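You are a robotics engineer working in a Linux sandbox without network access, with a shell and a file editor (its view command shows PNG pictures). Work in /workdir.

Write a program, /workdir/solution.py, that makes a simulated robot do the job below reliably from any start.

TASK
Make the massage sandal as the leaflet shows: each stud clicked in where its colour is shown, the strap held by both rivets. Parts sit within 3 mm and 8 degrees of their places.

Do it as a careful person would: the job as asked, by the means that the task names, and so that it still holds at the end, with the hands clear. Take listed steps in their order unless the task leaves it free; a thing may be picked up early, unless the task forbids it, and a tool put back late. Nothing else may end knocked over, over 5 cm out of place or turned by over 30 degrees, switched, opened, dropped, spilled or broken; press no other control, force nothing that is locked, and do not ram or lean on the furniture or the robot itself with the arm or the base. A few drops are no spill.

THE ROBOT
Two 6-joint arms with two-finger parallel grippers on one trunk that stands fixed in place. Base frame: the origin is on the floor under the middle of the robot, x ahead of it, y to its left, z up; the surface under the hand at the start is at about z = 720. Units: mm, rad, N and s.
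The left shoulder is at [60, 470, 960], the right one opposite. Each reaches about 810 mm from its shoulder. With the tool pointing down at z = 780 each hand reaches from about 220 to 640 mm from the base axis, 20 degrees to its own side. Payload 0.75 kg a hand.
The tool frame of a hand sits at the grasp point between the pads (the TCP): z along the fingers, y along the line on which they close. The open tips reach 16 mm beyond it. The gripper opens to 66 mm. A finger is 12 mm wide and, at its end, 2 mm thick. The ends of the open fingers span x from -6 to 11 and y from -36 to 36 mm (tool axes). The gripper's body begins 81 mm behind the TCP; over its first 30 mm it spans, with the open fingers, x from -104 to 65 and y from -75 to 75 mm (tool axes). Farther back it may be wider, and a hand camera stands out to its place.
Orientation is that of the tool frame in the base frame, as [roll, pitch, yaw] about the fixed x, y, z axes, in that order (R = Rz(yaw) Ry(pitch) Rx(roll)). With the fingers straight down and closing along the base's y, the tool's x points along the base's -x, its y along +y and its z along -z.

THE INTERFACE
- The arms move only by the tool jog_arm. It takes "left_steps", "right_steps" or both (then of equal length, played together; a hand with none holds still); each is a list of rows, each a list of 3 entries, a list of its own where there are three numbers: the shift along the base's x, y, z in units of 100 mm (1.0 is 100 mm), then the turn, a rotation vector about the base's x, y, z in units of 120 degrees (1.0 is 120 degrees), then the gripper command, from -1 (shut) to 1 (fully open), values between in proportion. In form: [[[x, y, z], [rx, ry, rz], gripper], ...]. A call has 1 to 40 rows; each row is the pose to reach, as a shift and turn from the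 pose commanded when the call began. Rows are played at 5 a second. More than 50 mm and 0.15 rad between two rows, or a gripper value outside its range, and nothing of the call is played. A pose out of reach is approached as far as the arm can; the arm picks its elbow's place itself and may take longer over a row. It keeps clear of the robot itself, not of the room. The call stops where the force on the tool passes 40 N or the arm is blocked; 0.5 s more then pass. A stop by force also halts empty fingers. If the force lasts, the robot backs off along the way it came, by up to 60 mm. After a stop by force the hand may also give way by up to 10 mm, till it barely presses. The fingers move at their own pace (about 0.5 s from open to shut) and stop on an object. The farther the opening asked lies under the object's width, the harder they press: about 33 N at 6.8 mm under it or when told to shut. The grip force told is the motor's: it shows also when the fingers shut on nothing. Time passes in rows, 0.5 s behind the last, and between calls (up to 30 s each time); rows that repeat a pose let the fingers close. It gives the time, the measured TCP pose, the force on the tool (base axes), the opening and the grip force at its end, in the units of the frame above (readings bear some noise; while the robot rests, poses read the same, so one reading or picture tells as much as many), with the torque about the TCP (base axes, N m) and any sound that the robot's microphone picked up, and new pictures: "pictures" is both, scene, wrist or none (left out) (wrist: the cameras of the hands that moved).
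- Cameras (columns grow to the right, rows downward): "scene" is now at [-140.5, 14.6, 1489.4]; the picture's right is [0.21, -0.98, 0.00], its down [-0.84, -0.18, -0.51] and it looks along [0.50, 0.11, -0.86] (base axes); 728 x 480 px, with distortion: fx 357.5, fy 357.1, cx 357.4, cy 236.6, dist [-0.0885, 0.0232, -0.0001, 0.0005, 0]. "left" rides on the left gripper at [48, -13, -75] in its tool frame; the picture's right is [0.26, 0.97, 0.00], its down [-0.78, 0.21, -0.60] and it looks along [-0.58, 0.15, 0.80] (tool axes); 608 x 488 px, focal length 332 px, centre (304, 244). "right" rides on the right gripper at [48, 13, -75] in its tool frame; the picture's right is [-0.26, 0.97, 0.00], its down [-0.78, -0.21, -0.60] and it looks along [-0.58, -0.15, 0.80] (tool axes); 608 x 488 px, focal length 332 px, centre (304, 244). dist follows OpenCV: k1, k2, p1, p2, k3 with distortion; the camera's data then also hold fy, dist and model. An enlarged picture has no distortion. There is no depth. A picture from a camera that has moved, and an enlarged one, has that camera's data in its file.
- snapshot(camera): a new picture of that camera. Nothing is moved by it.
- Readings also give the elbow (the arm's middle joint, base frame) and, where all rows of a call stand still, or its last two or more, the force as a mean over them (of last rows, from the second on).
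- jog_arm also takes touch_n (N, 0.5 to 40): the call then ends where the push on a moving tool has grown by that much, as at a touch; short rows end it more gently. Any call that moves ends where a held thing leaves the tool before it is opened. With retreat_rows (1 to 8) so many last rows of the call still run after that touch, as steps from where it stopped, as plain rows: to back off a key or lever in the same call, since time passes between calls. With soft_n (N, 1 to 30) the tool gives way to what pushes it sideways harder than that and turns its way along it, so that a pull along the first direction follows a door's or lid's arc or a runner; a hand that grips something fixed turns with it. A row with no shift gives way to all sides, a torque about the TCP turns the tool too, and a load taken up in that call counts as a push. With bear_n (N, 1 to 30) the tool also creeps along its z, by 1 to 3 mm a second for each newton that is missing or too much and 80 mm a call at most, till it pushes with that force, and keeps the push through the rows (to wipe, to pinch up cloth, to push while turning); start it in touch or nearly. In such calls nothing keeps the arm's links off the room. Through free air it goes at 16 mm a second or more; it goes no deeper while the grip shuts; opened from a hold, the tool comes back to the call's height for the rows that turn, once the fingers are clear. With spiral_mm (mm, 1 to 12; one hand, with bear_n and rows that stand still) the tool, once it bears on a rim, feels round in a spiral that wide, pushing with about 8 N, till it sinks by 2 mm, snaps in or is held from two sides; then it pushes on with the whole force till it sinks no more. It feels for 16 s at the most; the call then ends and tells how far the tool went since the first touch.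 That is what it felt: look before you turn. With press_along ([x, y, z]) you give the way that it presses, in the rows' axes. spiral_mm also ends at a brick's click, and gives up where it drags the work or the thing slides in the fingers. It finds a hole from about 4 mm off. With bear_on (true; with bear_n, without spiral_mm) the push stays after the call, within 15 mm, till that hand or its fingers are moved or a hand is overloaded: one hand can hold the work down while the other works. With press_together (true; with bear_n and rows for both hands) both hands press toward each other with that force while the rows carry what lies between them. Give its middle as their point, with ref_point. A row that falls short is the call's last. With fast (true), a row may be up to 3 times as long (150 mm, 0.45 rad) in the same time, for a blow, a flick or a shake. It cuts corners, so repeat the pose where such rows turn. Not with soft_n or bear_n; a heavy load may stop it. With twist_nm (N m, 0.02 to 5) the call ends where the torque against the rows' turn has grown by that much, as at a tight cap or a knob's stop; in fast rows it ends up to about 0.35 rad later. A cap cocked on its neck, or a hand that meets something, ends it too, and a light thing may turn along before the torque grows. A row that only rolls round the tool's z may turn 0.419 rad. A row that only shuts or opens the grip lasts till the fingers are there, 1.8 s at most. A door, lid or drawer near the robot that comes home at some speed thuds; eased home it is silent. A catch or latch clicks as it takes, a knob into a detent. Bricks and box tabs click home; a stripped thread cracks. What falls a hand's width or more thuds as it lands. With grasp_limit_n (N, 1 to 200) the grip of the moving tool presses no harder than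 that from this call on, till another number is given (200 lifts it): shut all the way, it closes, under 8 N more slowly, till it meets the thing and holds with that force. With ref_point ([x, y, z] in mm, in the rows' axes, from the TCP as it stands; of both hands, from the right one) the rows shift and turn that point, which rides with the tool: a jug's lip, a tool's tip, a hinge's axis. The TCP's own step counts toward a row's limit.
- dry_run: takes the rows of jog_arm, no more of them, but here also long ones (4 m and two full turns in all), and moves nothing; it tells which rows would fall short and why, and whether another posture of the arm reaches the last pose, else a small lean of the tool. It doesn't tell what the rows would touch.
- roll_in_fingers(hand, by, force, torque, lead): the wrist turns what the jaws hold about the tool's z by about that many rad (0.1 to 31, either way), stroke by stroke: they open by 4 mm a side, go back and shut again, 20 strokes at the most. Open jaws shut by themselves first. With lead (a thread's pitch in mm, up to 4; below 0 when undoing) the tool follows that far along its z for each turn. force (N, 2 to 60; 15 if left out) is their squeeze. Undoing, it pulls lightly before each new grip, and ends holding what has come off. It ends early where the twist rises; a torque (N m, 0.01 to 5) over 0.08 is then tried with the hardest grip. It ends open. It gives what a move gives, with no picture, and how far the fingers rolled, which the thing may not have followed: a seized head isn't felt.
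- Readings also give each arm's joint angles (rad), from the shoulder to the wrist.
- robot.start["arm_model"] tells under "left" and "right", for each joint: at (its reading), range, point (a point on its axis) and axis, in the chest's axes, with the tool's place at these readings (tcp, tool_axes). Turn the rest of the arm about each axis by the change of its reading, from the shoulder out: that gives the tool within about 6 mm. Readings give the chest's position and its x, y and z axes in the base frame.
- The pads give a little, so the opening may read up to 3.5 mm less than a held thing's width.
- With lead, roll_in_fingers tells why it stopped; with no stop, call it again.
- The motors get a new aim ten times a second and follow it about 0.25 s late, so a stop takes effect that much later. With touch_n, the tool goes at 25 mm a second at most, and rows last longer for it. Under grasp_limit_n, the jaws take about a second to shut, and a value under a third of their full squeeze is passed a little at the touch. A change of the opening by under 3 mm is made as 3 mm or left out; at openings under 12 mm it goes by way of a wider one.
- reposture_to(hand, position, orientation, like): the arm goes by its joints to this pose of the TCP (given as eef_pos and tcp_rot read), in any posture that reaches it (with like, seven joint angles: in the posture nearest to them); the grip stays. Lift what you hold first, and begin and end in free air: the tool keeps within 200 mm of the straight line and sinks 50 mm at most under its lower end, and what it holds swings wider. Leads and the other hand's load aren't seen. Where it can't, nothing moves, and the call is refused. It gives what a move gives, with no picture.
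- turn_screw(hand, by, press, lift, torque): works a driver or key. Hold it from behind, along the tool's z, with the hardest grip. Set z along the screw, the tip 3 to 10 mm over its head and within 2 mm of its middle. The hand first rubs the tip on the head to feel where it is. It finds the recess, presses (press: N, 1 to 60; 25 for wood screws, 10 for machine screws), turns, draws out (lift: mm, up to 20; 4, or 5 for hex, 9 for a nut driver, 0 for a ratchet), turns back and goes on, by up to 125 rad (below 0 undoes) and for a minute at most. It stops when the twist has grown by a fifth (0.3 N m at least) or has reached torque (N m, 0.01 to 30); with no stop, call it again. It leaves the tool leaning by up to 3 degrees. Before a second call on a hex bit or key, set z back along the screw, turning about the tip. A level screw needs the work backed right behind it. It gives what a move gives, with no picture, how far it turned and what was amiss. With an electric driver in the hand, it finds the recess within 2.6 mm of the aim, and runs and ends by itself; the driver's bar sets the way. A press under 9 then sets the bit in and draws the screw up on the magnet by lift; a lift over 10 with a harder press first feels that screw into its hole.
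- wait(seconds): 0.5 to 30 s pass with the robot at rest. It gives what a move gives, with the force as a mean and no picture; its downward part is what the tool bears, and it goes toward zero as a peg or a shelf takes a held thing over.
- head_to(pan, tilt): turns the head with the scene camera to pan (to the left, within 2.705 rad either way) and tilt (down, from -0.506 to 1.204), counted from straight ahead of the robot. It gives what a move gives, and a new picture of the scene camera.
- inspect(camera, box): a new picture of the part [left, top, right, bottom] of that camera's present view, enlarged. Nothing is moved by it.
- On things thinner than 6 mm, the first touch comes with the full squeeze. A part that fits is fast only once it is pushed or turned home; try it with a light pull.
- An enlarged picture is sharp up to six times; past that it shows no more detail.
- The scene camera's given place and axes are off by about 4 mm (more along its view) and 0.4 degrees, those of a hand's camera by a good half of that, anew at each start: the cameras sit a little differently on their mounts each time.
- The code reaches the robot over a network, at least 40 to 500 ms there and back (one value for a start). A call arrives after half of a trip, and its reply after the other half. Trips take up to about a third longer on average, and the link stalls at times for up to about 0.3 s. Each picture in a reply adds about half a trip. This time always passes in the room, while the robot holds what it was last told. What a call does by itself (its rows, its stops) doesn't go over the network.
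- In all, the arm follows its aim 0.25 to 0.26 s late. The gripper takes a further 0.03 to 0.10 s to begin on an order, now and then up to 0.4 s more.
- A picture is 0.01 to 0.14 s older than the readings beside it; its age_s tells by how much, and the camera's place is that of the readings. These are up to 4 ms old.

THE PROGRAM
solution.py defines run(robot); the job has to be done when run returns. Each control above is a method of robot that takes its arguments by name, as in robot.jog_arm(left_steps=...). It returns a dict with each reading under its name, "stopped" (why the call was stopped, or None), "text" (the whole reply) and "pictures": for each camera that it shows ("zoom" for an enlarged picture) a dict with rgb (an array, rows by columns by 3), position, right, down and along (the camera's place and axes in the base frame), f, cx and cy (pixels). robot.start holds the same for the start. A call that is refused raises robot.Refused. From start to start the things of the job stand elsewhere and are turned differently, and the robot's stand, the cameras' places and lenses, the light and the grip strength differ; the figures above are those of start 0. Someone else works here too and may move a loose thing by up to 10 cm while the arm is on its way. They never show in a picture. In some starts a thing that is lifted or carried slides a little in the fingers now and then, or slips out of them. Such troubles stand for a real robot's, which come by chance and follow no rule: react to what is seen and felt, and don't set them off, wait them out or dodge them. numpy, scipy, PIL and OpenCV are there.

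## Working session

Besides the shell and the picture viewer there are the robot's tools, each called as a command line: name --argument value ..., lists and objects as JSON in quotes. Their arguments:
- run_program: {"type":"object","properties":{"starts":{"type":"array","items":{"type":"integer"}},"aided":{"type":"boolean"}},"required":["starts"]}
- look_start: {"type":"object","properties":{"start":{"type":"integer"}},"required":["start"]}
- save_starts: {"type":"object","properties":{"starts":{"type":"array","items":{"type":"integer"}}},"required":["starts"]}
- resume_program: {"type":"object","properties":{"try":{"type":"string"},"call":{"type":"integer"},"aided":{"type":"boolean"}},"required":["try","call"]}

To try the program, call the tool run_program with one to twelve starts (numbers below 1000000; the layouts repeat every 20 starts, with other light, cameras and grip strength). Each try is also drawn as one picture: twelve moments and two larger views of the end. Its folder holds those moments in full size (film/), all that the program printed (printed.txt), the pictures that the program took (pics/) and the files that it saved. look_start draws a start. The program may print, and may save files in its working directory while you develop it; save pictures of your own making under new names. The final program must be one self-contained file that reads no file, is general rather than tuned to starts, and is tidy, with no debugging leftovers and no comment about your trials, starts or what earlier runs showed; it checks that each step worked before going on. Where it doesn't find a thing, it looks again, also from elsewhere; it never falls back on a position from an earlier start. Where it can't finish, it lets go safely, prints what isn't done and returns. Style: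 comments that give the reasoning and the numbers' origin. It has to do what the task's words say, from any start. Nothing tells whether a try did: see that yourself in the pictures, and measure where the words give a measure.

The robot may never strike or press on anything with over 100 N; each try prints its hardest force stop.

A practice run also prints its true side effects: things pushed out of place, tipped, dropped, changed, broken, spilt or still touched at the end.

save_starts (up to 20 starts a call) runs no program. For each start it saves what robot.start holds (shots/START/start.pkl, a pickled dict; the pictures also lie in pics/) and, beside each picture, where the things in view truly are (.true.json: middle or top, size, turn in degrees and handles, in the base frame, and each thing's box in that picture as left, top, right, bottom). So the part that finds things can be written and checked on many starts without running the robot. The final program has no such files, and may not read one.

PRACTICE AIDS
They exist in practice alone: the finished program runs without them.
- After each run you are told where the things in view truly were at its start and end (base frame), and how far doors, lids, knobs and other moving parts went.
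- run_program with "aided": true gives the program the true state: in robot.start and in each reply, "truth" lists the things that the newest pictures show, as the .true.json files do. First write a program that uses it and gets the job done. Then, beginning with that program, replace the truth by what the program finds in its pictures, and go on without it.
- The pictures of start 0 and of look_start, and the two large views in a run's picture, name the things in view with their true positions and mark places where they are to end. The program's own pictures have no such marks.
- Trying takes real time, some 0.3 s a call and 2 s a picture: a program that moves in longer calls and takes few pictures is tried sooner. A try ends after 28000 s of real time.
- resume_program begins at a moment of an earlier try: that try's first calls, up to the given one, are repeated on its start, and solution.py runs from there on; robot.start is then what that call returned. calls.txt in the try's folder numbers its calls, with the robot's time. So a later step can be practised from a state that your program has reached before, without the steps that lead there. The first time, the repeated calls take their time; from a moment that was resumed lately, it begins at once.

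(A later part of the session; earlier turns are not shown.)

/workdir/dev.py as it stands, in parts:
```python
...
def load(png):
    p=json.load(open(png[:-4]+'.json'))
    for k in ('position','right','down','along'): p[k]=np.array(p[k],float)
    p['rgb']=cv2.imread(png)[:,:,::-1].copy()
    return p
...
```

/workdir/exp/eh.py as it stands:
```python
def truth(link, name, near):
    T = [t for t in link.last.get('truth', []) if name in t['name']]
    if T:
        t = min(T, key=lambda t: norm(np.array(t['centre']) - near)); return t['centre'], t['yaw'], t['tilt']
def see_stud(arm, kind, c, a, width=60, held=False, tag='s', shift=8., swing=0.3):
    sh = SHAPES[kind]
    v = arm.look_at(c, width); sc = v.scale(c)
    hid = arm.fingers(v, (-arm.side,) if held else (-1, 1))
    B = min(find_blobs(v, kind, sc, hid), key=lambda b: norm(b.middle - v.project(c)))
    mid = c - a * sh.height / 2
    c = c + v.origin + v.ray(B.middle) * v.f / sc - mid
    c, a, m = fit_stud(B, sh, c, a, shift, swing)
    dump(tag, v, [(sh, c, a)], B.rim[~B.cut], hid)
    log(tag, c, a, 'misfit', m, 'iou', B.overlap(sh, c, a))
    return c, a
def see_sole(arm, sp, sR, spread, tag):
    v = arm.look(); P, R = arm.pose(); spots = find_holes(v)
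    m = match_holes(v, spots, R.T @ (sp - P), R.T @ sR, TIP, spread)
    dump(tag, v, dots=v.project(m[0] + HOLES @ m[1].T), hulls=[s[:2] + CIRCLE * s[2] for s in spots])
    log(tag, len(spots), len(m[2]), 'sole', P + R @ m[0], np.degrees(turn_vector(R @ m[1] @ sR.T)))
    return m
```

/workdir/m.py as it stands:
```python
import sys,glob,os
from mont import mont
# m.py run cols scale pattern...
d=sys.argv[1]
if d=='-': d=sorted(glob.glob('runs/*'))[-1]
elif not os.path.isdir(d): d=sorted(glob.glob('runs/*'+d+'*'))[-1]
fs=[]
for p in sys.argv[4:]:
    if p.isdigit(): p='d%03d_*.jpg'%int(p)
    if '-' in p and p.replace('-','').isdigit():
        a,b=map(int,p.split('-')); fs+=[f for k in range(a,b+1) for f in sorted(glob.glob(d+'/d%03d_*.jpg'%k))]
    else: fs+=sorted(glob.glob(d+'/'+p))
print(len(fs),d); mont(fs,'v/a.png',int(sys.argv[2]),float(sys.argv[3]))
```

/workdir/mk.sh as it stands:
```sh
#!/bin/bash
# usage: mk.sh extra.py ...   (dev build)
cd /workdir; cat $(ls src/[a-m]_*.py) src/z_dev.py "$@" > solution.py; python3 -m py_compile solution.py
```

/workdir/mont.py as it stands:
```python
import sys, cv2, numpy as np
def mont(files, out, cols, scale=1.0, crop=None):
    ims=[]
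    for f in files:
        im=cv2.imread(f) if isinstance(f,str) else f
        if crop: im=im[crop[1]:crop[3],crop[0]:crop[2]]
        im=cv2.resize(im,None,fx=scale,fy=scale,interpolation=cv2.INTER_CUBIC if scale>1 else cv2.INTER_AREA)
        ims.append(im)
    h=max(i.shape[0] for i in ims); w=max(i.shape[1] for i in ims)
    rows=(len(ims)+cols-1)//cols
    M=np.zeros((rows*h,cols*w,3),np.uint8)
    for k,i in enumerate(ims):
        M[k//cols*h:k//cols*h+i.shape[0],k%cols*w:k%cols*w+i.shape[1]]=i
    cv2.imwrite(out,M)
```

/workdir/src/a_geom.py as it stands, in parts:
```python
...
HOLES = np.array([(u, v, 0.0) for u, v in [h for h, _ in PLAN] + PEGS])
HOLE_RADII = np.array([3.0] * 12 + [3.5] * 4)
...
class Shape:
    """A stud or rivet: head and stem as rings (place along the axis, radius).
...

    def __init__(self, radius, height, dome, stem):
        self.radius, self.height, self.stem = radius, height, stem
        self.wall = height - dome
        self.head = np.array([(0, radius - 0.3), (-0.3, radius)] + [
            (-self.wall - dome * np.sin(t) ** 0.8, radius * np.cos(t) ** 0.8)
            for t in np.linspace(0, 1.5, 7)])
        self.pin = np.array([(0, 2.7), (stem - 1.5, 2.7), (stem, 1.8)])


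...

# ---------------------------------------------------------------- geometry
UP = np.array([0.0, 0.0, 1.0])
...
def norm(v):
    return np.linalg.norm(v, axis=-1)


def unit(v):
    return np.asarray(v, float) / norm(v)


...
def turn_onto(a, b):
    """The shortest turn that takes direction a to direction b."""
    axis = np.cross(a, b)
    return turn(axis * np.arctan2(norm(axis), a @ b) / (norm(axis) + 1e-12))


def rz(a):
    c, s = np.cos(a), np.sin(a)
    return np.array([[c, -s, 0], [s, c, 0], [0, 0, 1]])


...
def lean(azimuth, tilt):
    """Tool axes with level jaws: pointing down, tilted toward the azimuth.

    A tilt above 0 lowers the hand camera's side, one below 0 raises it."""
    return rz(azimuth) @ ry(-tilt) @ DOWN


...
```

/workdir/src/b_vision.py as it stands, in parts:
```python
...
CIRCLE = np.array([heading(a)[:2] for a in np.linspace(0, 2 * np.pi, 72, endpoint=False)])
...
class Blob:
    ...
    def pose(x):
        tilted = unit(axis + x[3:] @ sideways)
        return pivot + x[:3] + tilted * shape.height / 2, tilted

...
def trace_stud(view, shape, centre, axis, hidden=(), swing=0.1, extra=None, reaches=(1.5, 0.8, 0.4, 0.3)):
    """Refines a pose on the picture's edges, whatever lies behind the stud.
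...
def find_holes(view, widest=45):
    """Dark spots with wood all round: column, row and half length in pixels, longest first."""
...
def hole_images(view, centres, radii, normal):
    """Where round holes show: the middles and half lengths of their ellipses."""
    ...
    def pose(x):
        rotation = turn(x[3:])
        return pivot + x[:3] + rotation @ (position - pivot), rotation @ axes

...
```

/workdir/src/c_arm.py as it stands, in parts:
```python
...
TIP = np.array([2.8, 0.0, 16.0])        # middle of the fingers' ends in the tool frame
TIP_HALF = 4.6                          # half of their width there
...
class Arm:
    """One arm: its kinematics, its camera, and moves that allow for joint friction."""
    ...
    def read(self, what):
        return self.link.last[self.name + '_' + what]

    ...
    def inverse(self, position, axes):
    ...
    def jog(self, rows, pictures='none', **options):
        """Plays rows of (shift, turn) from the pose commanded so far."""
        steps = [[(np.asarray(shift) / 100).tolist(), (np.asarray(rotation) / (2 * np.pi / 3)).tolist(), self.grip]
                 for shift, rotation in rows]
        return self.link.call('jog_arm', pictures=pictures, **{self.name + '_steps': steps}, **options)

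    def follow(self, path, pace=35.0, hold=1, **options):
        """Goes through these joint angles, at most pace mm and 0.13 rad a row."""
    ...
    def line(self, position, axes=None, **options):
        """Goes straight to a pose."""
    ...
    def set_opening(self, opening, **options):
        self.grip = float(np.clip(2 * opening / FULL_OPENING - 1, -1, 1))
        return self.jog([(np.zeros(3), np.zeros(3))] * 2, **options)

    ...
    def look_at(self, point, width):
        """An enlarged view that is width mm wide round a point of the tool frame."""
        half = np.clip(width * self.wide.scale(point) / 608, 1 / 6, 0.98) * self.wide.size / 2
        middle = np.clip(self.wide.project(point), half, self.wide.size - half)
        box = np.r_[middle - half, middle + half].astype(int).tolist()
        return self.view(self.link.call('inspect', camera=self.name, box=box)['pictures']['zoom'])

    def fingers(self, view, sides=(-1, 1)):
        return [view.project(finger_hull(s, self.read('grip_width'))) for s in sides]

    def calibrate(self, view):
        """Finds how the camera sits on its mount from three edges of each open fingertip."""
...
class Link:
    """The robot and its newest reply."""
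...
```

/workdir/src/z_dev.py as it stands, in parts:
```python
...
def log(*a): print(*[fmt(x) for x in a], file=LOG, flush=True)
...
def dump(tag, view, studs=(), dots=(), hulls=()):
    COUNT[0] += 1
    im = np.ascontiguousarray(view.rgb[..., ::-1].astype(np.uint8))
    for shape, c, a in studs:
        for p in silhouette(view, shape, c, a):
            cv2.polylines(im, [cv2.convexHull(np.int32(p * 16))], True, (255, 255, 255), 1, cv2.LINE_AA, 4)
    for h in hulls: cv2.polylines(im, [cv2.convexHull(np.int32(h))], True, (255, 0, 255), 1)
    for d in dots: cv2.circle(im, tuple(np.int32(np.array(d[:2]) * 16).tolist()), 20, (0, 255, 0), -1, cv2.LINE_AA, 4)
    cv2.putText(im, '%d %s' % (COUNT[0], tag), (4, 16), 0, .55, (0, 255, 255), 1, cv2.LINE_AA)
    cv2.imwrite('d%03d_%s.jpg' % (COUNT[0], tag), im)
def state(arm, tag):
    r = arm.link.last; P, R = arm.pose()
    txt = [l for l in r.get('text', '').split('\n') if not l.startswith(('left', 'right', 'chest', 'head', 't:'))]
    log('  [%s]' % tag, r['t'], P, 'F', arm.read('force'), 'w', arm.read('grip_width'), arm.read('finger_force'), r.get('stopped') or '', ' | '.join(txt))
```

View /workdir/v/a.png

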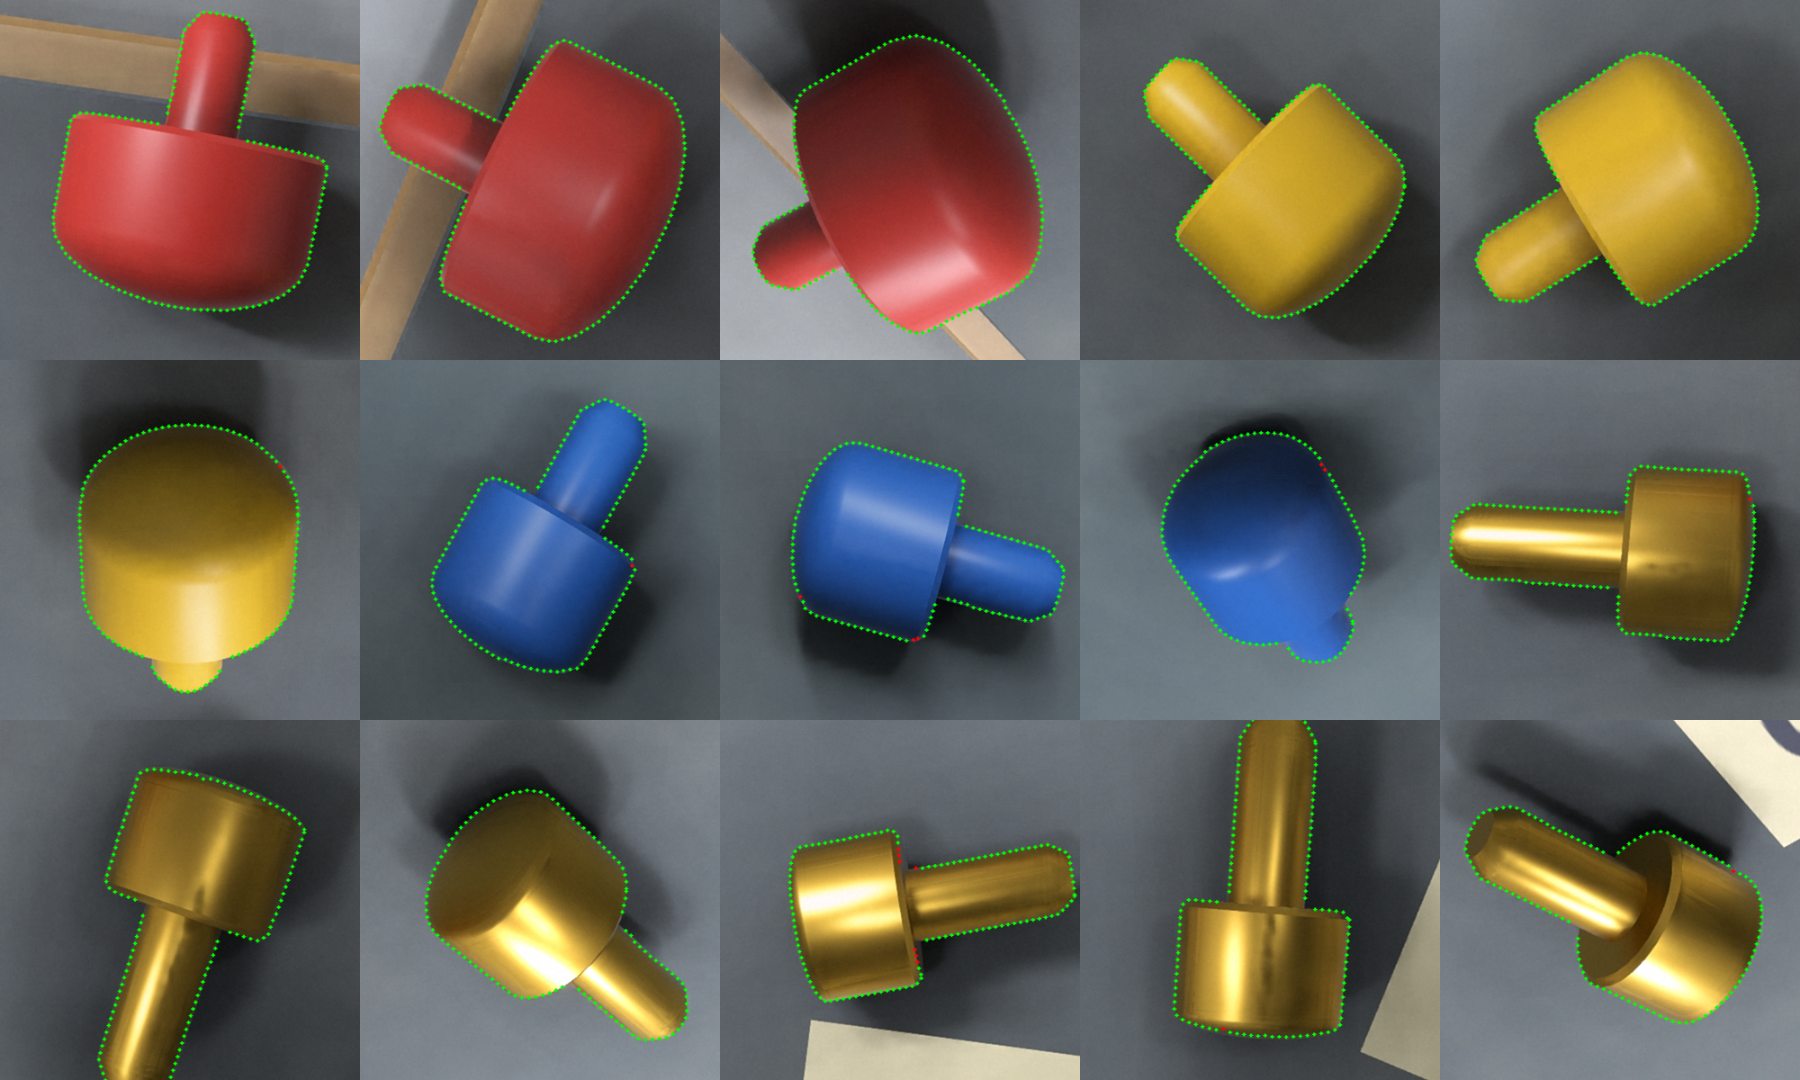

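```bash
cd /workdir && python3 - <<'E'
s=open('src/a_geom.py').read()
old=s[s.index("    def __init__(self, radius, height, dome, stem)"):s.index("# ---------------------------------------------------------------- geometry")]
new='''    wall = 8.0      # the head is a cylinder this high under an elliptic dome

    def __init__(self, radius, dome, stem):
        self.radius, self.height, self.stem = radius, self.wall + dome, stem
        self.head = np.array([(0, radius - 0.5), (-0.5, radius)] + [
            (-self.wall - dome * np.sin(t), radius * np.cos(t)) for t in np.linspace(0, 1.55, 9)])
        self.pin = np.array([(0, 2.78), (stem - 1.5, 2.78), (stem, 1.77)])


SHAPES = {'red': Shape(10, 5, 9), 'yellow': Shape(8, 4, 9),
          'blue': Shape(6.5, 3.25, 9), 'brass': Shape(6.25, 1.45, 13.2)}

'''
s=s.replace(old,new); open('src/a_geom.py','w').write(s)
s=open('src/z_dev.py').read()
s=s.replace("    cv2.putText(im,","    for e, _, g in zip(*getattr(view, 'traced', ([], [], []))): cv2.circle(im, tuple(np.int32(e * 16).tolist()), 24, (0, 255, 0) if g else (0, 0, 255), -1, cv2.LINE_AA, 4)\n    cv2.putText(im,")
s=s.replace("' | '.join(txt))","' | '.join(txt)[:200])")
open('src/z_dev.py','w').write(s)
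E
cat > exp/e9.py <<'E'
def held(A, kind, c, a, tag='held', width=50):
    sh = SHAPES[kind]; v = A.look_at(c + a * 5, width); hid = A.fingers(v, (-A.side,))
    c, a, g = trace_stud(v, sh, c, a, hid, extra=lambda c, a: [c[1] / 0.7, a[1] / 0.03])
    sp = find_holes(v, 161)
    dump(tag, v, hulls=hid + [s[:2] + CIRCLE * s[2] for s in sp]); log(tag, c, a, np.array(g), 'theta', np.degrees(np.arctan2(a[0], a[2])))
    return c, a, v, sp
def pick(A, kind, c, a, t):
    sh = SHAPES[kind]
    R = lean(np.arctan2(-a[1], -a[0]), t); at = R.T @ a
    want = TIP + [TIP_HALF, 0, 0] + at * 0.3
    A.grip = 2 * (2 * sh.radius + 16) / 66 - 1
    A.follow([A.inverse(c - R @ want + UP * 110, R)]); state(A, 'above')
    A.line(c - R @ want + UP * 45, R, pictures='wrist'); state(A, 'h45')
    for hgt in (18, 5, 0, None):
        if hgt == 18: A.look()
        P, Rn = A.pose(); ct, at_ = Rn.T @ (c - P), Rn.T @ a
        if hgt == 18: ct, at_ = see_stud(A, kind, ct, at_, 60)
        v = A.look_at(ct, 45); ct, at_, g = trace_stud(v, sh, ct, at_, A.fingers(v), reaches=(3, 1.5, .8, .4, .3)); dump('t', v)
        c = P + Rn @ ct; a = Rn @ at_; log('world', c, a, np.array(g), 'diff', Rn @ (ct - want))
        if hgt is None: break
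        if hgt == 18: R = lean(np.arctan2(-a[1], -a[0]), t)
        T = c - R @ want + UP * hgt
        A.line(T, R, pace=10); state(A, 'h%d' % hgt); log('err', A.pose()[0] - T, A.lead * 1000)
    A.set_opening(0); state(A, 'shut')
    A.line(A.pose()[0] + UP * 80); state(A, 'lift')
    return held(A, kind, ct * [1, 0, 1], at_)[:2]
def put(A, kind, ct, at_, sp, sR, k, az):
    sh = SHAPES[kind]; link = A.link; true_axes = sR
    R = lean(az, np.arctan2(at_[0], at_[2])); tip = ct + at_ * sh.stem
    T = sp + sR @ HOLES[k] - R @ tip
    A.follow([A.inverse(T + UP * 100, R)]); A.line(T + UP * 40, R, pictures='wrist'); state(A, 'hover')
    spread = np.array([8, 8, 8, .06, .06, .06])
    def look():
        nonlocal ct, at_, sp, sR, spread
        p, ax, seen = see_sole(A, sp, sR, spread, 'sole'); P, Rn = A.pose()
        sp, sR = P + Rn @ p, Rn @ ax; spread = np.array([1.5, 1.5, 1.5, .02, .02, .02])
        ct, at_, v, spots = held(A, kind, ct, at_); tip = ct + at_ * sh.stem
        H = p + ax @ HOLES[k]; y = hole_images(v, H[None], HOLE_RADII[:1], ax[:, 2])[0]
        if len(spots):
            s = min(spots, key=lambda s: norm(s[:2] - y[:2])); log('   hole px', y, s)
        true = true_axes @ ax.T
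        log('   tip off', true @ (tip - H), 'axis', true @ at_, truth(link, kind, sp + sR @ HOLES[k]), truth(link, 'sole', sp))
        return P, Rn, true, H, tip
    for hgt in (15, 5, 2, -2, -5, -8, -11):
        P, Rn, true, H, tip = look()
        fix = turn_onto(true @ at_, -UP) if hgt > 3 else np.eye(3); R = fix @ Rn
        T = P + true @ H + UP * hgt - fix @ true @ tip
        A.line(T, R, pictures='wrist', pace=5); state(A, 'h%d' % hgt); log('err', A.pose()[0] - T, A.lead * 1000)
        if hgt < 0 and A.read('force')[2] > 9: break
    look()
    for k2 in range(5):
        A.jog([(-UP * 3, np.zeros(3))] * 3, pictures='wrist'); state(A, 'push'); look()
        if 'click' in link.last['text'] or link.last['stopped']: break
    A.set_opening(2 * sh.radius + 10); state(A, 'open')
    A.line(A.pose()[0] + UP * 70, pictures='both'); state(A, 'up'); log(truth(link, kind, sp + sR @ HOLES[k]))
def run(robot):
    link = Link(robot); L, A = Arm(link, 'left'), Arm(link, 'right')
    log('calib', A.calibrate(A.look()), A.mount, L.calibrate(L.look()), L.mount)
    L.line(np.array([300., 500, 1000]))
    ct, at_ = pick(A, 'red', np.array([542., -210, 740]), unit([1, -.06, 0]), np.radians(-38))
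    put(A, 'red', ct, at_, np.array([472., 0, 754]), rz(-np.pi / 2), 7, 1.5)
E
./mk.sh exp/eh.py exp/e9.py
```

```text
(no output)
```

run_program --starts '[1]' --aided true

```text
start 1: the program ran to its end; ended at 55 s after 41 calls; force stops 0; side effects: none; picture: runs/013_start1/film.png
truly, at the start (base frame, mm): wooden sandal sole middle [472.0, 0.0, 742.0], turned -90.0 degrees; black sandal strap middle [339.0, 54.0, 763.0], turned -18.0 degrees; large red massage stud middle [420.0, 210.0, 747.0], turned -90.0 degrees; medium yellow massage stud middle [370.0, 260.0, 746.0], turned -90.0 degrees; small blue massage stud middle [420.0, -210.0, 746.0], turned -90.0 degrees; large red massage stud middle [540.0, -210.0, 740.0], turned 88.0 degrees; medium yellow massage stud middle [537.0, 178.0, 738.0], turned -80.0 degrees; small blue massage stud middle [384.0, 155.0, 736.0], turned 49.0 degrees; medium yellow massage stud middle [517.0, -245.0, 738.0], turned -35.0 degrees; large red massage stud middle [488.0, 319.0, 741.0], turned 81.0 degrees; medium yellow massage stud middle [434.0, -305.0, 738.0], turned 5.0 degrees; small blue massage stud middle [420.0, 260.0, 746.0], turned -90.0 degrees; brass rivet middle [335.0, -180.0, 736.0], turned 5.0 degrees; brass rivet middle [310.0, -242.0, 736.0], turned 19.0 degrees; grey work board middle [410.0, 0.0, 732.0], turned -90.0 degrees
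truly, at the end (base frame, mm): wooden sandal sole middle [473.0, 1.0, 742.0], turned -89.0 degrees; black sandal strap middle [339.0, 54.0, 763.0], turned -18.0 degrees; large red massage stud middle [420.0, 210.0, 747.0], turned -90.0 degrees; medium yellow massage stud middle [370.0, 260.0, 746.0], turned -90.0 degrees; small blue massage stud middle [420.0, -210.0, 746.0], turned -90.0 degrees; large red massage stud middle [496.0, -78.0, 760.0], turned 49.0 degrees; medium yellow massage stud middle [537.0, 178.0, 738.0], turned -80.0 degrees; small blue massage stud middle [384.0, 155.0, 736.0], turned 49.0 degrees; medium yellow massage stud middle [517.0, -245.0, 738.0], turned -35.0 degrees; large red massage stud middle [488.0, 319.0, 741.0], turned 81.0 degrees; medium yellow massage stud middle [434.0, -305.0, 738.0], turned 5.0 degrees; small blue massage stud middle [420.0, 260.0, 746.0], turned -90.0 degrees; brass rivet middle [335.0, -180.0, 736.0], turned 5.0 degrees; brass rivet middle [310.0, -242.0, 736.0], turned 19.0 degrees; grey work board middle [410.0, 0.0, 732.0], turned -90.0 degrees; cream brush cup middle [610.0, -370.0, 768.0], turned -90.0 degrees
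```

```bash
cd /workdir && cat $(ls -d runs/* | tail -1)/log.txt | cut -c1-250
```

```text
calib True [2.56, -1.53, -1.54] True [-1.54, 0.55, 0.95]
  [above] 9.1 [522.2, -211.6, 854.6] F [4.2, 3.7, -1.9] w 35.9 0.1  
  [h45] 10.9 [526.2, -210.0, 798.4] F [-0.3, 0.9, 2.1] w 35.9 0.0  
s [-18.75, 4.46, 60.03] [0.79, 0.01, 0.61] misfit 0.07 iou 0.98
world [548.16, -215.87, 740.54] [1.0, -0.07, 0.0] [1.0, 1.0] diff [5.96, -4.87, -49.92]
  [h18] 13.8 [530.5, -217.2, 763.8] F [-3.6, -2.8, 2.4] w 35.9 0.0  
err [-1.72, -2.45, -2.79] [-1.3, 16.0, -4.2, -1.2, -1.5, 1.5]
world [549.08, -215.02, 740.66] [1.0, -0.07, 0.01] [1.0, 1.0] diff [2.62, 3.24, -15.11]
  [h5] 15.7 [533.1, -214.7, 752.6] F [-2.6, -1.4, 1.2] w 35.9 0.2  
err [-0.04, -0.8, -1.12] [1.3, 16.0, -4.2, -1.2, 1.46, 1.5]
world [549.03, -214.6, 740.63] [1.0, -0.07, 0.0] [0.96, 1.0] diff [-0.02, 1.21, -3.93]
  [h0] 17.4 [533.2, -213.2, 747.9] F [-3.8, -2.1, 2.6] w 35.9 0.0  
err [0.11, 0.28, -0.78] [0.76, 16.0, -4.2, -1.2, -0.09, 1.5]
world [549.01, -214.6, 741.15] [1.0, -0.07, 0.01] [0.97, 1.0] diff [-0.12, -0.25, 1.32]
  [shut] 19.2 [532.7, -211.2, 747.6] F [-2.4, -1.8, 2.4] w 18.1 32.7  
  [lift] 21.0 [531.6, -211.8, 826.7] F [0.5, 0.2, -3.2] w 18.1 33.3  
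held [8.18, -0.74, 15.65] [0.8, -0.0, 0.6] [0.88, 1.0] theta 52.85
  [hover] 27.3 [497.8, -85.1, 820.6] F [1.1, 0.2, 1.7] w 18.1 32.9  
sole 10 10 sole [466.57, 1.87, 758.22] [0.85, 1.67, 1.08]
held [8.56, -0.35, 15.09] [0.79, -0.0, 0.61] [0.96, 1.0] theta 52.48
   hole px [250.25, -290.04, 36.91] [302.43, 44.97, 25.81]
   tip off [3.35, 0.98, 39.54] axis [0.03, -0.01, -1.0] ([499.0, -82.0, 804.0], 40.0, 1) ([472.0, 0.0, 742.0], -90.0, 0)
  [h15] 30.0 [494.9, -86.8, 797.3] F [-1.7, -0.5, 1.3] w 18.1 33.0  
err [-0.22, -0.58, 1.25] [-1.24, 16.0, -4.2, 1.2, 1.5, -1.5]
sole 8 8 sole [467.52, 1.97, 758.46] [0.11, -0.02, -0.05]
held [8.83, -0.28, 15.37] [0.79, 0.0, 0.61] [0.89, 1.0] theta 52.61
   hole px [260.96, 19.75, 35.96] [260.03, 22.36, 35.93]
   tip off [-0.27, -0.75, 15.75] axis [0.01, 0.0, -1.0] ([496.0, -84.0, 780.0], 40.0, 0) ([472.0, 0.0, 742.0], -90.0, 0)
  [h5] 32.3 [492.8, -88.0, 785.1] F [-3.2, -1.9, 1.5] w 18.1 33.1  
err [-2.5, -1.98, -1.46] [0.75, 16.0, -4.2, 1.2, -1.5, -1.5]
sole 7 6 sole [468.14, 2.23, 758.94] [0.06, -0.06, -0.03]
held [8.19, -0.53, 15.01] [0.79, 0.0, 0.61] [0.89, 1.0] theta 52.6
   hole px [265.24, 178.99, 35.35] [229.54, 283.23, 31.45]
   tip off [-2.51, -2.31, 3.8] axis [0.0, -0.0, -1.0] ([493.0, -85.0, 769.0], 40.0, 0) ([472.0, 0.0, 742.0], -90.0, 0)
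  [h2] 34.2 [496.4, -86.7, 781.7] F [-5.0, -2.6, 2.1] w 18.1 32.9  
err [1.09, -1.01, -1.6] [1.3, 16.0, -4.2, -1.2, -1.15, 1.5]
sole 6 5 sole [468.02, 2.38, 758.83] [0.03, 0.07, 0.04]
held [8.28, -0.32, 15.35] [0.79, 0.0, 0.61] [0.92, 0.85] theta 52.43
   tip off [0.99, -1.15, 0.35] axis [-0.0, -0.0, -1.0] ([497.0, -83.0, 765.0], 40.0, 0) ([472.0, 0.0, 742.0], -90.0, 0)
  [h-2] 36.0 [496.1, -85.5, 780.5] F [-4.4, -4.2, 4.1] w 18.1 33.0  
err [0.69, 0.05, 1.15] [1.3, 16.0, 0.02, 1.2, -1.5, -1.5]
sole 6 5 sole [468.15, 2.04, 758.85] [-0.04, -0.01, -0.03]
held [8.04, -0.43, 15.62] [0.78, -0.0, 0.62] [0.96, 0.79] theta 51.66
   tip off [0.83, 0.85, -0.94] axis [0.0, 0.01, -1.0] ([497.0, -82.0, 764.0], 40.0, 0) ([472.0, 0.0, 742.0], -90.0, 0)
  [h-5] 38.1 [496.8, -84.8, 780.8] F [-1.2, -2.3, 4.5] w 18.1 33.1  
err [1.53, 1.55, 4.36] [0.67, 16.0, 4.2, 1.2, -1.5, -1.5]
sole 6 5 sole [468.44, 2.31, 758.64] [-0.01, -0.07, 0.35]
held [8.37, -0.56, 15.67] [0.79, -0.0, 0.62] [0.91, 1.0] theta 52.01
   tip off [0.97, 1.06, -0.73] axis [0.0, 0.01, -1.0] ([498.0, -82.0, 764.0], 40.0, 0) ([472.0, 0.0, 742.0], -90.0, 0)
  [h-8] 40.2 [497.1, -84.7, 780.7] F [-4.2, -4.7, 10.5] w 18.1 32.7  
err [1.27, 1.16, 7.17] [0.4, 16.0, 4.2, 1.2, -1.5, -1.5]
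sole 6 5 sole [468.81, 2.82, 758.83] [0.05, 0.0, 0.1]
held [8.09, -0.62, 15.78] [0.78, 0.0, 0.62] [0.91, 1.0] theta 51.7
   tip off [0.96, 1.13, -0.71] axis [0.0, 0.03, -1.0] ([498.0, -82.0, 764.0], 40.0, 1) ([472.0, 0.0, 742.0], -90.0, 0)
  [push] 42.3 [497.6, -84.8, 780.6] F [-6.4, -6.8, 13.6] w 18.1 33.1  
sole 6 5 sole [468.84, 2.73, 759.07] [-0.0, 0.01, 0.1]
held [7.84, -0.31, 15.64] [0.78, 0.0, 0.62] [0.85, 1.0] theta 51.62
   tip off [1.01, 1.24, -0.71] axis [0.01, 0.03, -1.0] ([498.0, -81.0, 764.0], 40.0, 1) ([472.0, 1.0, 742.0], -89.0, 0)
  [push] 44.3 [497.9, -84.6, 780.5] F [-7.8, -8.5, 18.2] w 18.1 34.4  
sole 6 5 sole [469.08, 3.0, 759.04] [0.11, -0.0, 0.2]
held [8.03, -0.61, 15.67] [0.79, 0.01, 0.62] [0.84, 0.94] theta 51.72
   tip off [1.04, 1.11, -0.76] axis [-0.0, 0.04, -1.0] ([498.0, -81.0, 764.0], 40.0, 1) ([472.0, 1.0, 742.0], -89.0, 0)
  [push] 46.4 [498.0, -84.0, 780.5] F [-7.6, -8.4, 17.9] w 18.1 33.2  
sole 6 5 sole [469.16, 3.12, 759.12] [-0.01, -0.01, 0.09]
held [8.07, -0.57, 15.47] [0.79, 0.01, 0.61] [0.82, 0.88] theta 52.32
   tip off [0.92, 1.34, -0.76] axis [0.0, 0.03, -1.0] ([499.0, -81.0, 764.0], 40.0, 1) ([473.0, 1.0, 742.0], -89.0, 0)
  [push] 48.5 [498.7, -83.4, 780.2] F [-9.6, -9.1, 20.4] w 18.2 33.0  
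sole 6 5 sole [469.05, 3.48, 759.32] [0.05, -0.01, 0.21]
held [7.88, -0.18, 15.17] [0.82, 0.01, 0.57] [0.86, 0.86] theta 54.9
   tip off [1.03, 1.04, -0.84] axis [-0.01, -0.01, -1.0] ([499.0, -80.0, 764.0], 39.0, 2) ([473.0, 1.0, 742.0], -89.0, 0)
  [push] 50.6 [498.7, -82.8, 780.1] F [-8.9, -8.6, 21.4] w 18.2 32.8  
sole 6 5 sole [469.42, 3.66, 759.34] [0.0, -0.0, 0.12]
held [7.82, -0.69, 15.25] [0.84, 0.01, 0.54] [0.9, 0.84] theta 57.1
   tip off [0.99, 1.19, -0.94] axis [-0.01, -0.05, -1.0] ([499.0, -80.0, 764.0], 39.0, 4) ([473.0, 1.0, 742.0], -89.0, 0)
  [open] 53.3 [498.8, -82.6, 780.0] F [0.3, 0.2, -1.0] w 30.2 0.1  
  [up] 55.0 [493.5, -86.6, 822.6] F [5.1, 2.9, -2.4] w 30.2 0.0  
([496.0, -78.0, 760.0], 49.0, 28)
```

```bash
cd /workdir && python3 m.py - 4 0.75 9 10 11 12 14 16 18 20 22 24 28 32
```

```text
11 runs/013_start1
```

View /workdir/v/a.png

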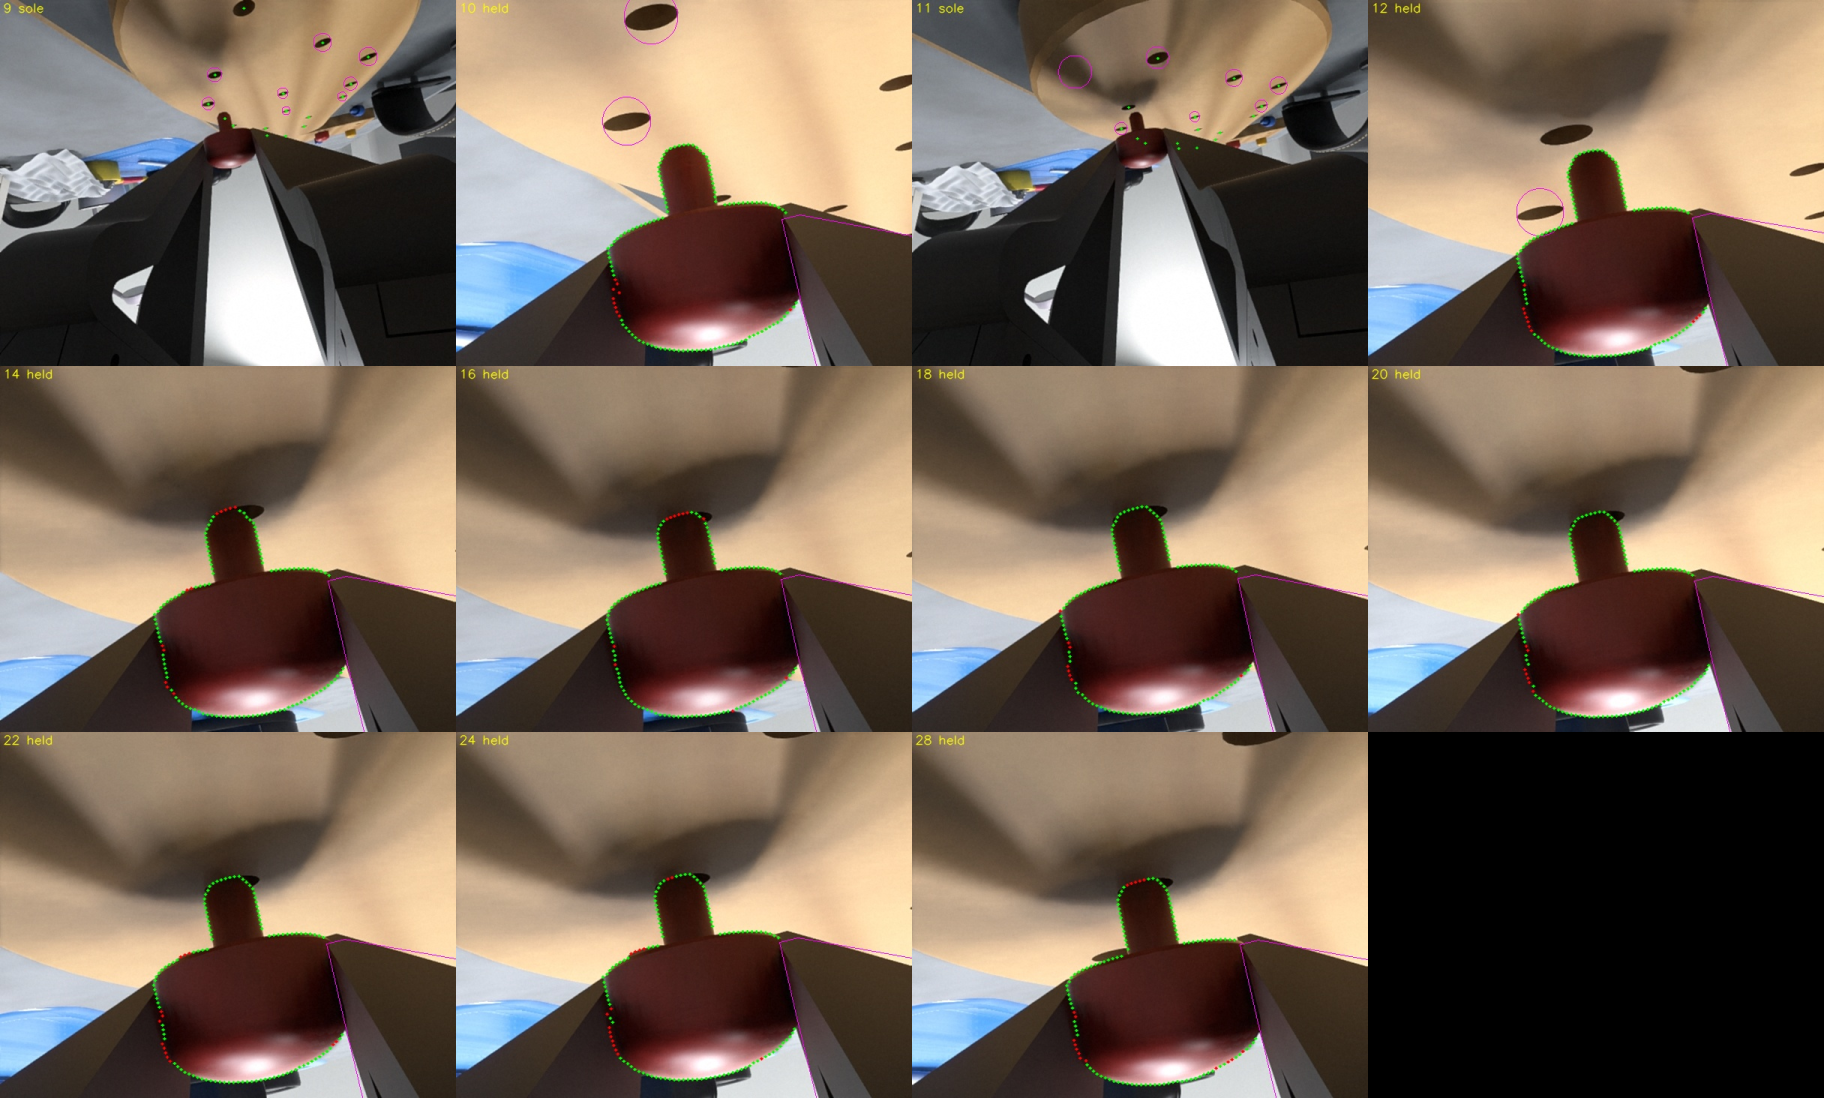

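```bash
cd /workdir && sed -n 12,30p runs/013_start1/calls.txt | tr '\n' ';'; python3 - <<'E'
import pickle
d=pickle.load(open('/workdir/shots/1/start.pkl','rb')); print(d['arm_model']['right']['point'][1], d['arm_model']['left']['point'][1])
E
cat > exp/res.py <<'E'
def resumed(robot):
    link = Link(robot)
    link.last.setdefault('arm_model', {n: {'point': [0, [60., y, 0.]]} for n, y in (('left', 470), ('right', -470))})
    return link, Arm(link, 'left'), Arm(link, 'right')
Z = [(np.zeros(3), np.zeros(3))]
E
cat > exp/e10.py <<'E'
def run(robot):
    link, L, A = resumed(robot); A.mount = np.array([2.56, -1.53, -1.54]); A.grip = -1.0
    state(A, 'start')
    ct, at_ = np.array([8.2, -.4, 15.3]), unit([.79, 0, .61]); H = np.array([498., -81, 754])
    A.jog(Z * 5, bear_n=25, spiral_mm=3, press_along=[0, 0, -1], pictures='wrist'); state(A, 'spiral'); log(link.last['stopped']); log(link.last['text'][-900:])
    A.look(); held(A, 'red', ct, at_); log(truth(link, 'red', H), truth(link, 'sole', H))
    A.set_opening(30); state(A, 'open')
    A.line(A.pose()[0] + UP * 70, pictures='both'); state(A, 'up'); log(truth(link, 'red', H))
E
./mk.sh exp/eh.py exp/res.py exp/e9.py exp/e10.py
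```

```text
12 19.2 s jog_arm;13 21.0 s jog_arm;14 21.3 s inspect;15 25.9 s jog_arm;16 27.3 s jog_arm;17 27.8 s inspect;18 30.0 s jog_arm;19 30.5 s inspect;20 32.3 s jog_arm;21 32.8 s inspect;22 34.2 s jog_arm;23 34.6 s inspect;24 36.0 s jog_arm;25 36.5 s inspect;26 38.1 s jog_arm;27 38.6 s inspect;28 40.2 s jog_arm;29 40.7 s inspect;30 42.3 s jog_arm;[60.0, -470.0, 0.0] [60.0, 470.0, 0.0]
```

resume_program --try "013_start1" --call 20 --aided true

```text
start 1: the program ran to its end; ended at 56 s after 4 calls; force stops 0; side effects: none; picture: runs/014_start1/film.png
truly, at the start (base frame, mm): wooden sandal sole middle [472.0, 0.0, 742.0], turned -90.0 degrees; black sandal strap middle [339.0, 54.0, 763.0], turned -18.0 degrees; large red massage stud middle [420.0, 210.0, 747.0], turned -90.0 degrees; medium yellow massage stud middle [370.0, 260.0, 746.0], turned -90.0 degrees; small blue massage stud middle [420.0, -210.0, 746.0], turned -90.0 degrees; large red massage stud middle [540.0, -210.0, 740.0], turned 88.0 degrees; medium yellow massage stud middle [537.0, 178.0, 738.0], turned -80.0 degrees; small blue massage stud middle [384.0, 155.0, 736.0], turned 49.0 degrees; medium yellow massage stud middle [517.0, -245.0, 738.0], turned -35.0 degrees; large red massage stud middle [488.0, 319.0, 741.0], turned 81.0 degrees; medium yellow massage stud middle [434.0, -305.0, 738.0], turned 5.0 degrees; small blue massage stud middle [420.0, 260.0, 746.0], turned -90.0 degrees; brass rivet middle [335.0, -180.0, 736.0], turned 5.0 degrees; brass rivet middle [310.0, -242.0, 736.0], turned 19.0 degrees; grey work board middle [410.0, 0.0, 732.0], turned -90.0 degrees
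truly, at the end (base frame, mm): wooden sandal sole middle [471.0, -2.0, 742.0], turned -92.0 degrees; black sandal strap middle [339.0, 54.0, 763.0], turned -18.0 degrees; large red massage stud middle [420.0, 210.0, 747.0], turned -90.0 degrees; medium yellow massage stud middle [370.0, 260.0, 746.0], turned -90.0 degrees; small blue massage stud middle [420.0, -210.0, 746.0], turned -90.0 degrees; large red massage stud middle [492.0, -86.0, 757.0], turned 29.0 degrees; medium yellow massage stud middle [537.0, 178.0, 738.0], turned -80.0 degrees; small blue massage stud middle [384.0, 155.0, 736.0], turned 49.0 degrees; medium yellow massage stud middle [517.0, -245.0, 738.0], turned -35.0 degrees; large red massage stud middle [488.0, 319.0, 741.0], turned 81.0 degrees; medium yellow massage stud middle [434.0, -305.0, 738.0], turned 5.0 degrees; small blue massage stud middle [420.0, 260.0, 746.0], turned -90.0 degrees; brass rivet middle [335.0, -180.0, 736.0], turned 5.0 degrees; brass rivet middle [310.0, -242.0, 736.0], turned 19.0 degrees; grey work board middle [410.0, 0.0, 732.0], turned -90.0 degrees; cream brush cup middle [610.0, -370.0, 768.0], turned -90.0 degrees
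```

```bash
cd /workdir && ls -d runs/* | tail -1; cat $(ls -d runs/* | tail -1)/log.txt | cut -c1-400
```

```text
runs/014_start1
  [start] 32.3 [492.8, -87.9, 785.2] F [-2.7, -1.6, 1.7] w 18.1 33.2  
  [spiral] 51.0 [493.2, -88.3, 774.1] F [-2.2, -3.9, 13.0] w 18.1 33.1  the right tool went since the first touch: [-1.4, -1.7, -0.2]
None
0.7, 498.8, 1003.8]
left_tcp_rot: [-3.138, -0.009, 3.138]
left_force: [4.1, 0.4, 1.8]
left_mean force: [4.46, 0.23, 1.35]
left_torque: [-0.04, 0.08, -0.01]
left_grip_width: 65.9
left_finger_force: 0.0
left_joint angles: [-0.122, -0.36, 0.0, 2.128, 0.003, 1.384, -0.126]
left_elbow: [9.9, 463.9, 1262.2]
right_eef_pos: [493.2, -88.3, 774.1]
right_tcp_rot: [3.095, 0.962, -1.705]
right_force: [-2.2, -3.9, 13.0]
right_mean force: [-1.69, -1.36, 9.73]
right_torque: [0.12, 0.14, 0.06]
right_grip_width: 18.1
right_finger_force: 33.1
right_joint angles: [0.478, 0.874, 0.0, 1.513, 1.463, 0.777, -2.131]
right_elbow: [298.1, -346.1, 1106.9]
right joints allow a turn about the tool's z of: [5.061, -0.873]
the right tool went since the first touch: [-1.4, -1.7, -0.2]
chest position: [-0.2, 0.1, 960.0]
chest axes: [[1.0, 0.0, 0.0003], [0.0, 1.0, 0.0], [-0.0003, 0.0, 1.0]]
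head pan, tilt: [-0.134, 1.007]
held [8.09, -0.62, 15.16] [0.8, -0.0, 0.6] [0.9, 0.0] theta 53.43
([494.0, -85.0, 757.0], 39.0, 0) ([472.0, -2.0, 742.0], -92.0, 0)
  [open] 53.9 [493.2, -88.1, 774.1] F [1.0, 0.4, -0.2] w 30.0 0.0  
  [up] 55.5 [486.4, -90.2, 819.3] F [4.0, 2.2, -3.3] w 30.0 0.1  
([492.0, -86.0, 757.0], 29.0, 0)
```

```bash
cd /workdir && cat > exp/e10.py <<'E'
def run(robot):
    link, L, A = resumed(robot); A.mount = np.array([2.56, -1.53, -1.54]); A.grip = -1.0
    state(A, 'start'); H = np.array([498., -81, 754])
    for n, rows in ((3, 3), (3, 3), (3, 3), (3, 5), (6, 5), (10, 5), (15, 5), (20, 5), (25, 5), (30, 5)):
        A.jog(Z * rows, bear_n=n, press_along=[0, 0, -1], pictures='wrist'); state(A, 'bear%d' % n); log(truth(link, 'red', H), truth(link, 'sole', H))
    A.set_opening(30); state(A, 'open')
    A.line(A.pose()[0] + UP * 70, pictures='both'); state(A, 'up'); log(truth(link, 'red', H))
E
sed -i "s/'chest', 'head', 't:'/'chest', 'head', 't:', 'the right tool went', 'the left tool went'/" src/z_dev.py
./mk.sh exp/eh.py exp/res.py exp/e9.py exp/e10.py
```

```text
(no output)
```

resume_program --try "013_start1" --call 20 --aided true

```text
start 1: the program ran to its end; ended at 54 s after 12 calls; force stops 0; side effects: none; picture: runs/015_start1/film.png
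truly, at the start (base frame, mm): wooden sandal sole middle [472.0, 0.0, 742.0], turned -90.0 degrees; black sandal strap middle [339.0, 54.0, 763.0], turned -18.0 degrees; large red massage stud middle [420.0, 210.0, 747.0], turned -90.0 degrees; medium yellow massage stud middle [370.0, 260.0, 746.0], turned -90.0 degrees; small blue massage stud middle [420.0, -210.0, 746.0], turned -90.0 degrees; large red massage stud middle [540.0, -210.0, 740.0], turned 88.0 degrees; medium yellow massage stud middle [537.0, 178.0, 738.0], turned -80.0 degrees; small blue massage stud middle [384.0, 155.0, 736.0], turned 49.0 degrees; medium yellow massage stud middle [517.0, -245.0, 738.0], turned -35.0 degrees; large red massage stud middle [488.0, 319.0, 741.0], turned 81.0 degrees; medium yellow massage stud middle [434.0, -305.0, 738.0], turned 5.0 degrees; small blue massage stud middle [420.0, 260.0, 746.0], turned -90.0 degrees; brass rivet middle [335.0, -180.0, 736.0], turned 5.0 degrees; brass rivet middle [310.0, -242.0, 736.0], turned 19.0 degrees; grey work board middle [410.0, 0.0, 732.0], turned -90.0 degrees
truly, at the end (base frame, mm): wooden sandal sole middle [475.0, 4.0, 742.0], turned -88.0 degrees; black sandal strap middle [339.0, 54.0, 763.0], turned -18.0 degrees; large red massage stud middle [420.0, 210.0, 747.0], turned -90.0 degrees; medium yellow massage stud middle [370.0, 260.0, 746.0], turned -90.0 degrees; small blue massage stud middle [420.0, -210.0, 746.0], turned -90.0 degrees; large red massage stud middle [502.0, -78.0, 757.0], turned 22.0 degrees; medium yellow massage stud middle [537.0, 178.0, 738.0], turned -80.0 degrees; small blue massage stud middle [384.0, 155.0, 736.0], turned 49.0 degrees; medium yellow massage stud middle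 [517.0, -245.0, 738.0], turned -35.0 degrees; large red massage stud middle [488.0, 319.0, 741.0], turned 81.0 degrees; medium yellow massage stud middle [434.0, -305.0, 738.0], turned 5.0 degrees; small blue massage stud middle [420.0, 260.0, 746.0], turned -90.0 degrees; brass rivet middle [335.0, -180.0, 736.0], turned 5.0 degrees; brass rivet middle [310.0, -242.0, 736.0], turned 19.0 degrees; grey work board middle [410.0, 0.0, 732.0], turned -90.0 degrees; cream brush cup middle [610.0, -370.0, 768.0], turned -90.0 degrees
```

```bash
cd /workdir && ls -d runs/* | tail -1; cat $(ls -d runs/* | tail -1)/log.txt | cut -c1-300
```

```text
runs/015_start1
  [start] 32.3 [492.8, -87.9, 785.2] F [-2.7, -1.6, 1.7] w 18.1 33.2  
  [bear3] 33.9 [494.3, -87.1, 781.0] F [-3.0, -0.9, 4.1] w 18.1 33.1  
([495.0, -84.0, 764.0], 40.0, 0) ([472.0, 0.0, 742.0], -90.0, 0)
  [bear3] 35.4 [494.5, -86.9, 780.6] F [-2.7, -0.8, 5.0] w 18.1 33.1  
([495.0, -84.0, 764.0], 40.0, 0) ([472.0, 0.0, 742.0], -90.0, 0)
  [bear3] 36.9 [494.5, -86.9, 780.6] F [-2.7, -1.4, 5.6] w 18.1 33.2  
([495.0, -84.0, 764.0], 40.0, 0) ([472.0, 0.0, 742.0], -90.0, 0)
  [bear3] 38.9 [494.0, -87.3, 775.1] F [-2.2, -0.1, 2.6] w 18.1 33.3  
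([494.0, -84.0, 758.0], 40.0, 0) ([471.0, -1.0, 742.0], -91.0, 0)
  [bear6] 40.8 [494.7, -86.9, 773.9] F [-9.6, -5.2, 9.9] w 18.1 33.2  
([495.0, -84.0, 757.0], 40.0, 0) ([471.0, -1.0, 742.0], -91.0, 0)
  [bear10] 42.7 [495.0, -86.7, 773.9] F [-10.9, -7.7, 13.3] w 18.2 33.1  
([495.0, -84.0, 757.0], 40.0, 0) ([472.0, -1.0, 742.0], -91.0, 0)
  [bear15] 44.6 [495.6, -86.2, 773.8] F [-11.9, -10.6, 16.9] w 18.2 33.0  
([496.0, -83.0, 757.0], 40.0, 0) ([472.0, 0.0, 742.0], -90.0, 0)
  [bear20] 46.6 [496.5, -85.3, 773.9] F [-14.7, -12.3, 21.4] w 18.2 33.3  
([497.0, -82.0, 757.0], 40.0, 0) ([472.0, 0.0, 742.0], -90.0, 0)
  [bear25] 48.5 [499.1, -83.3, 773.8] F [-16.8, -14.2, 25.1] w 18.2 33.0  
([499.0, -81.0, 757.0], 40.0, 2) ([474.0, 1.0, 742.0], -89.0, 0)
  [bear30] 50.4 [502.5, -80.8, 773.9] F [-16.9, -13.0, 29.8] w 18.2 33.0  
([503.0, -78.0, 757.0], 39.0, 2) ([476.0, 4.0, 742.0], -88.0, 0)
  [open] 52.0 [507.7, -79.3, 774.0] F [-1.5, -0.9, 22.3] w 30.0 0.0  
  [up] 53.6 [493.5, -89.7, 794.1] F [5.6, 2.2, -3.6] w 30.2 0.1  
([502.0, -78.0, 757.0], 22.0, 0)
```

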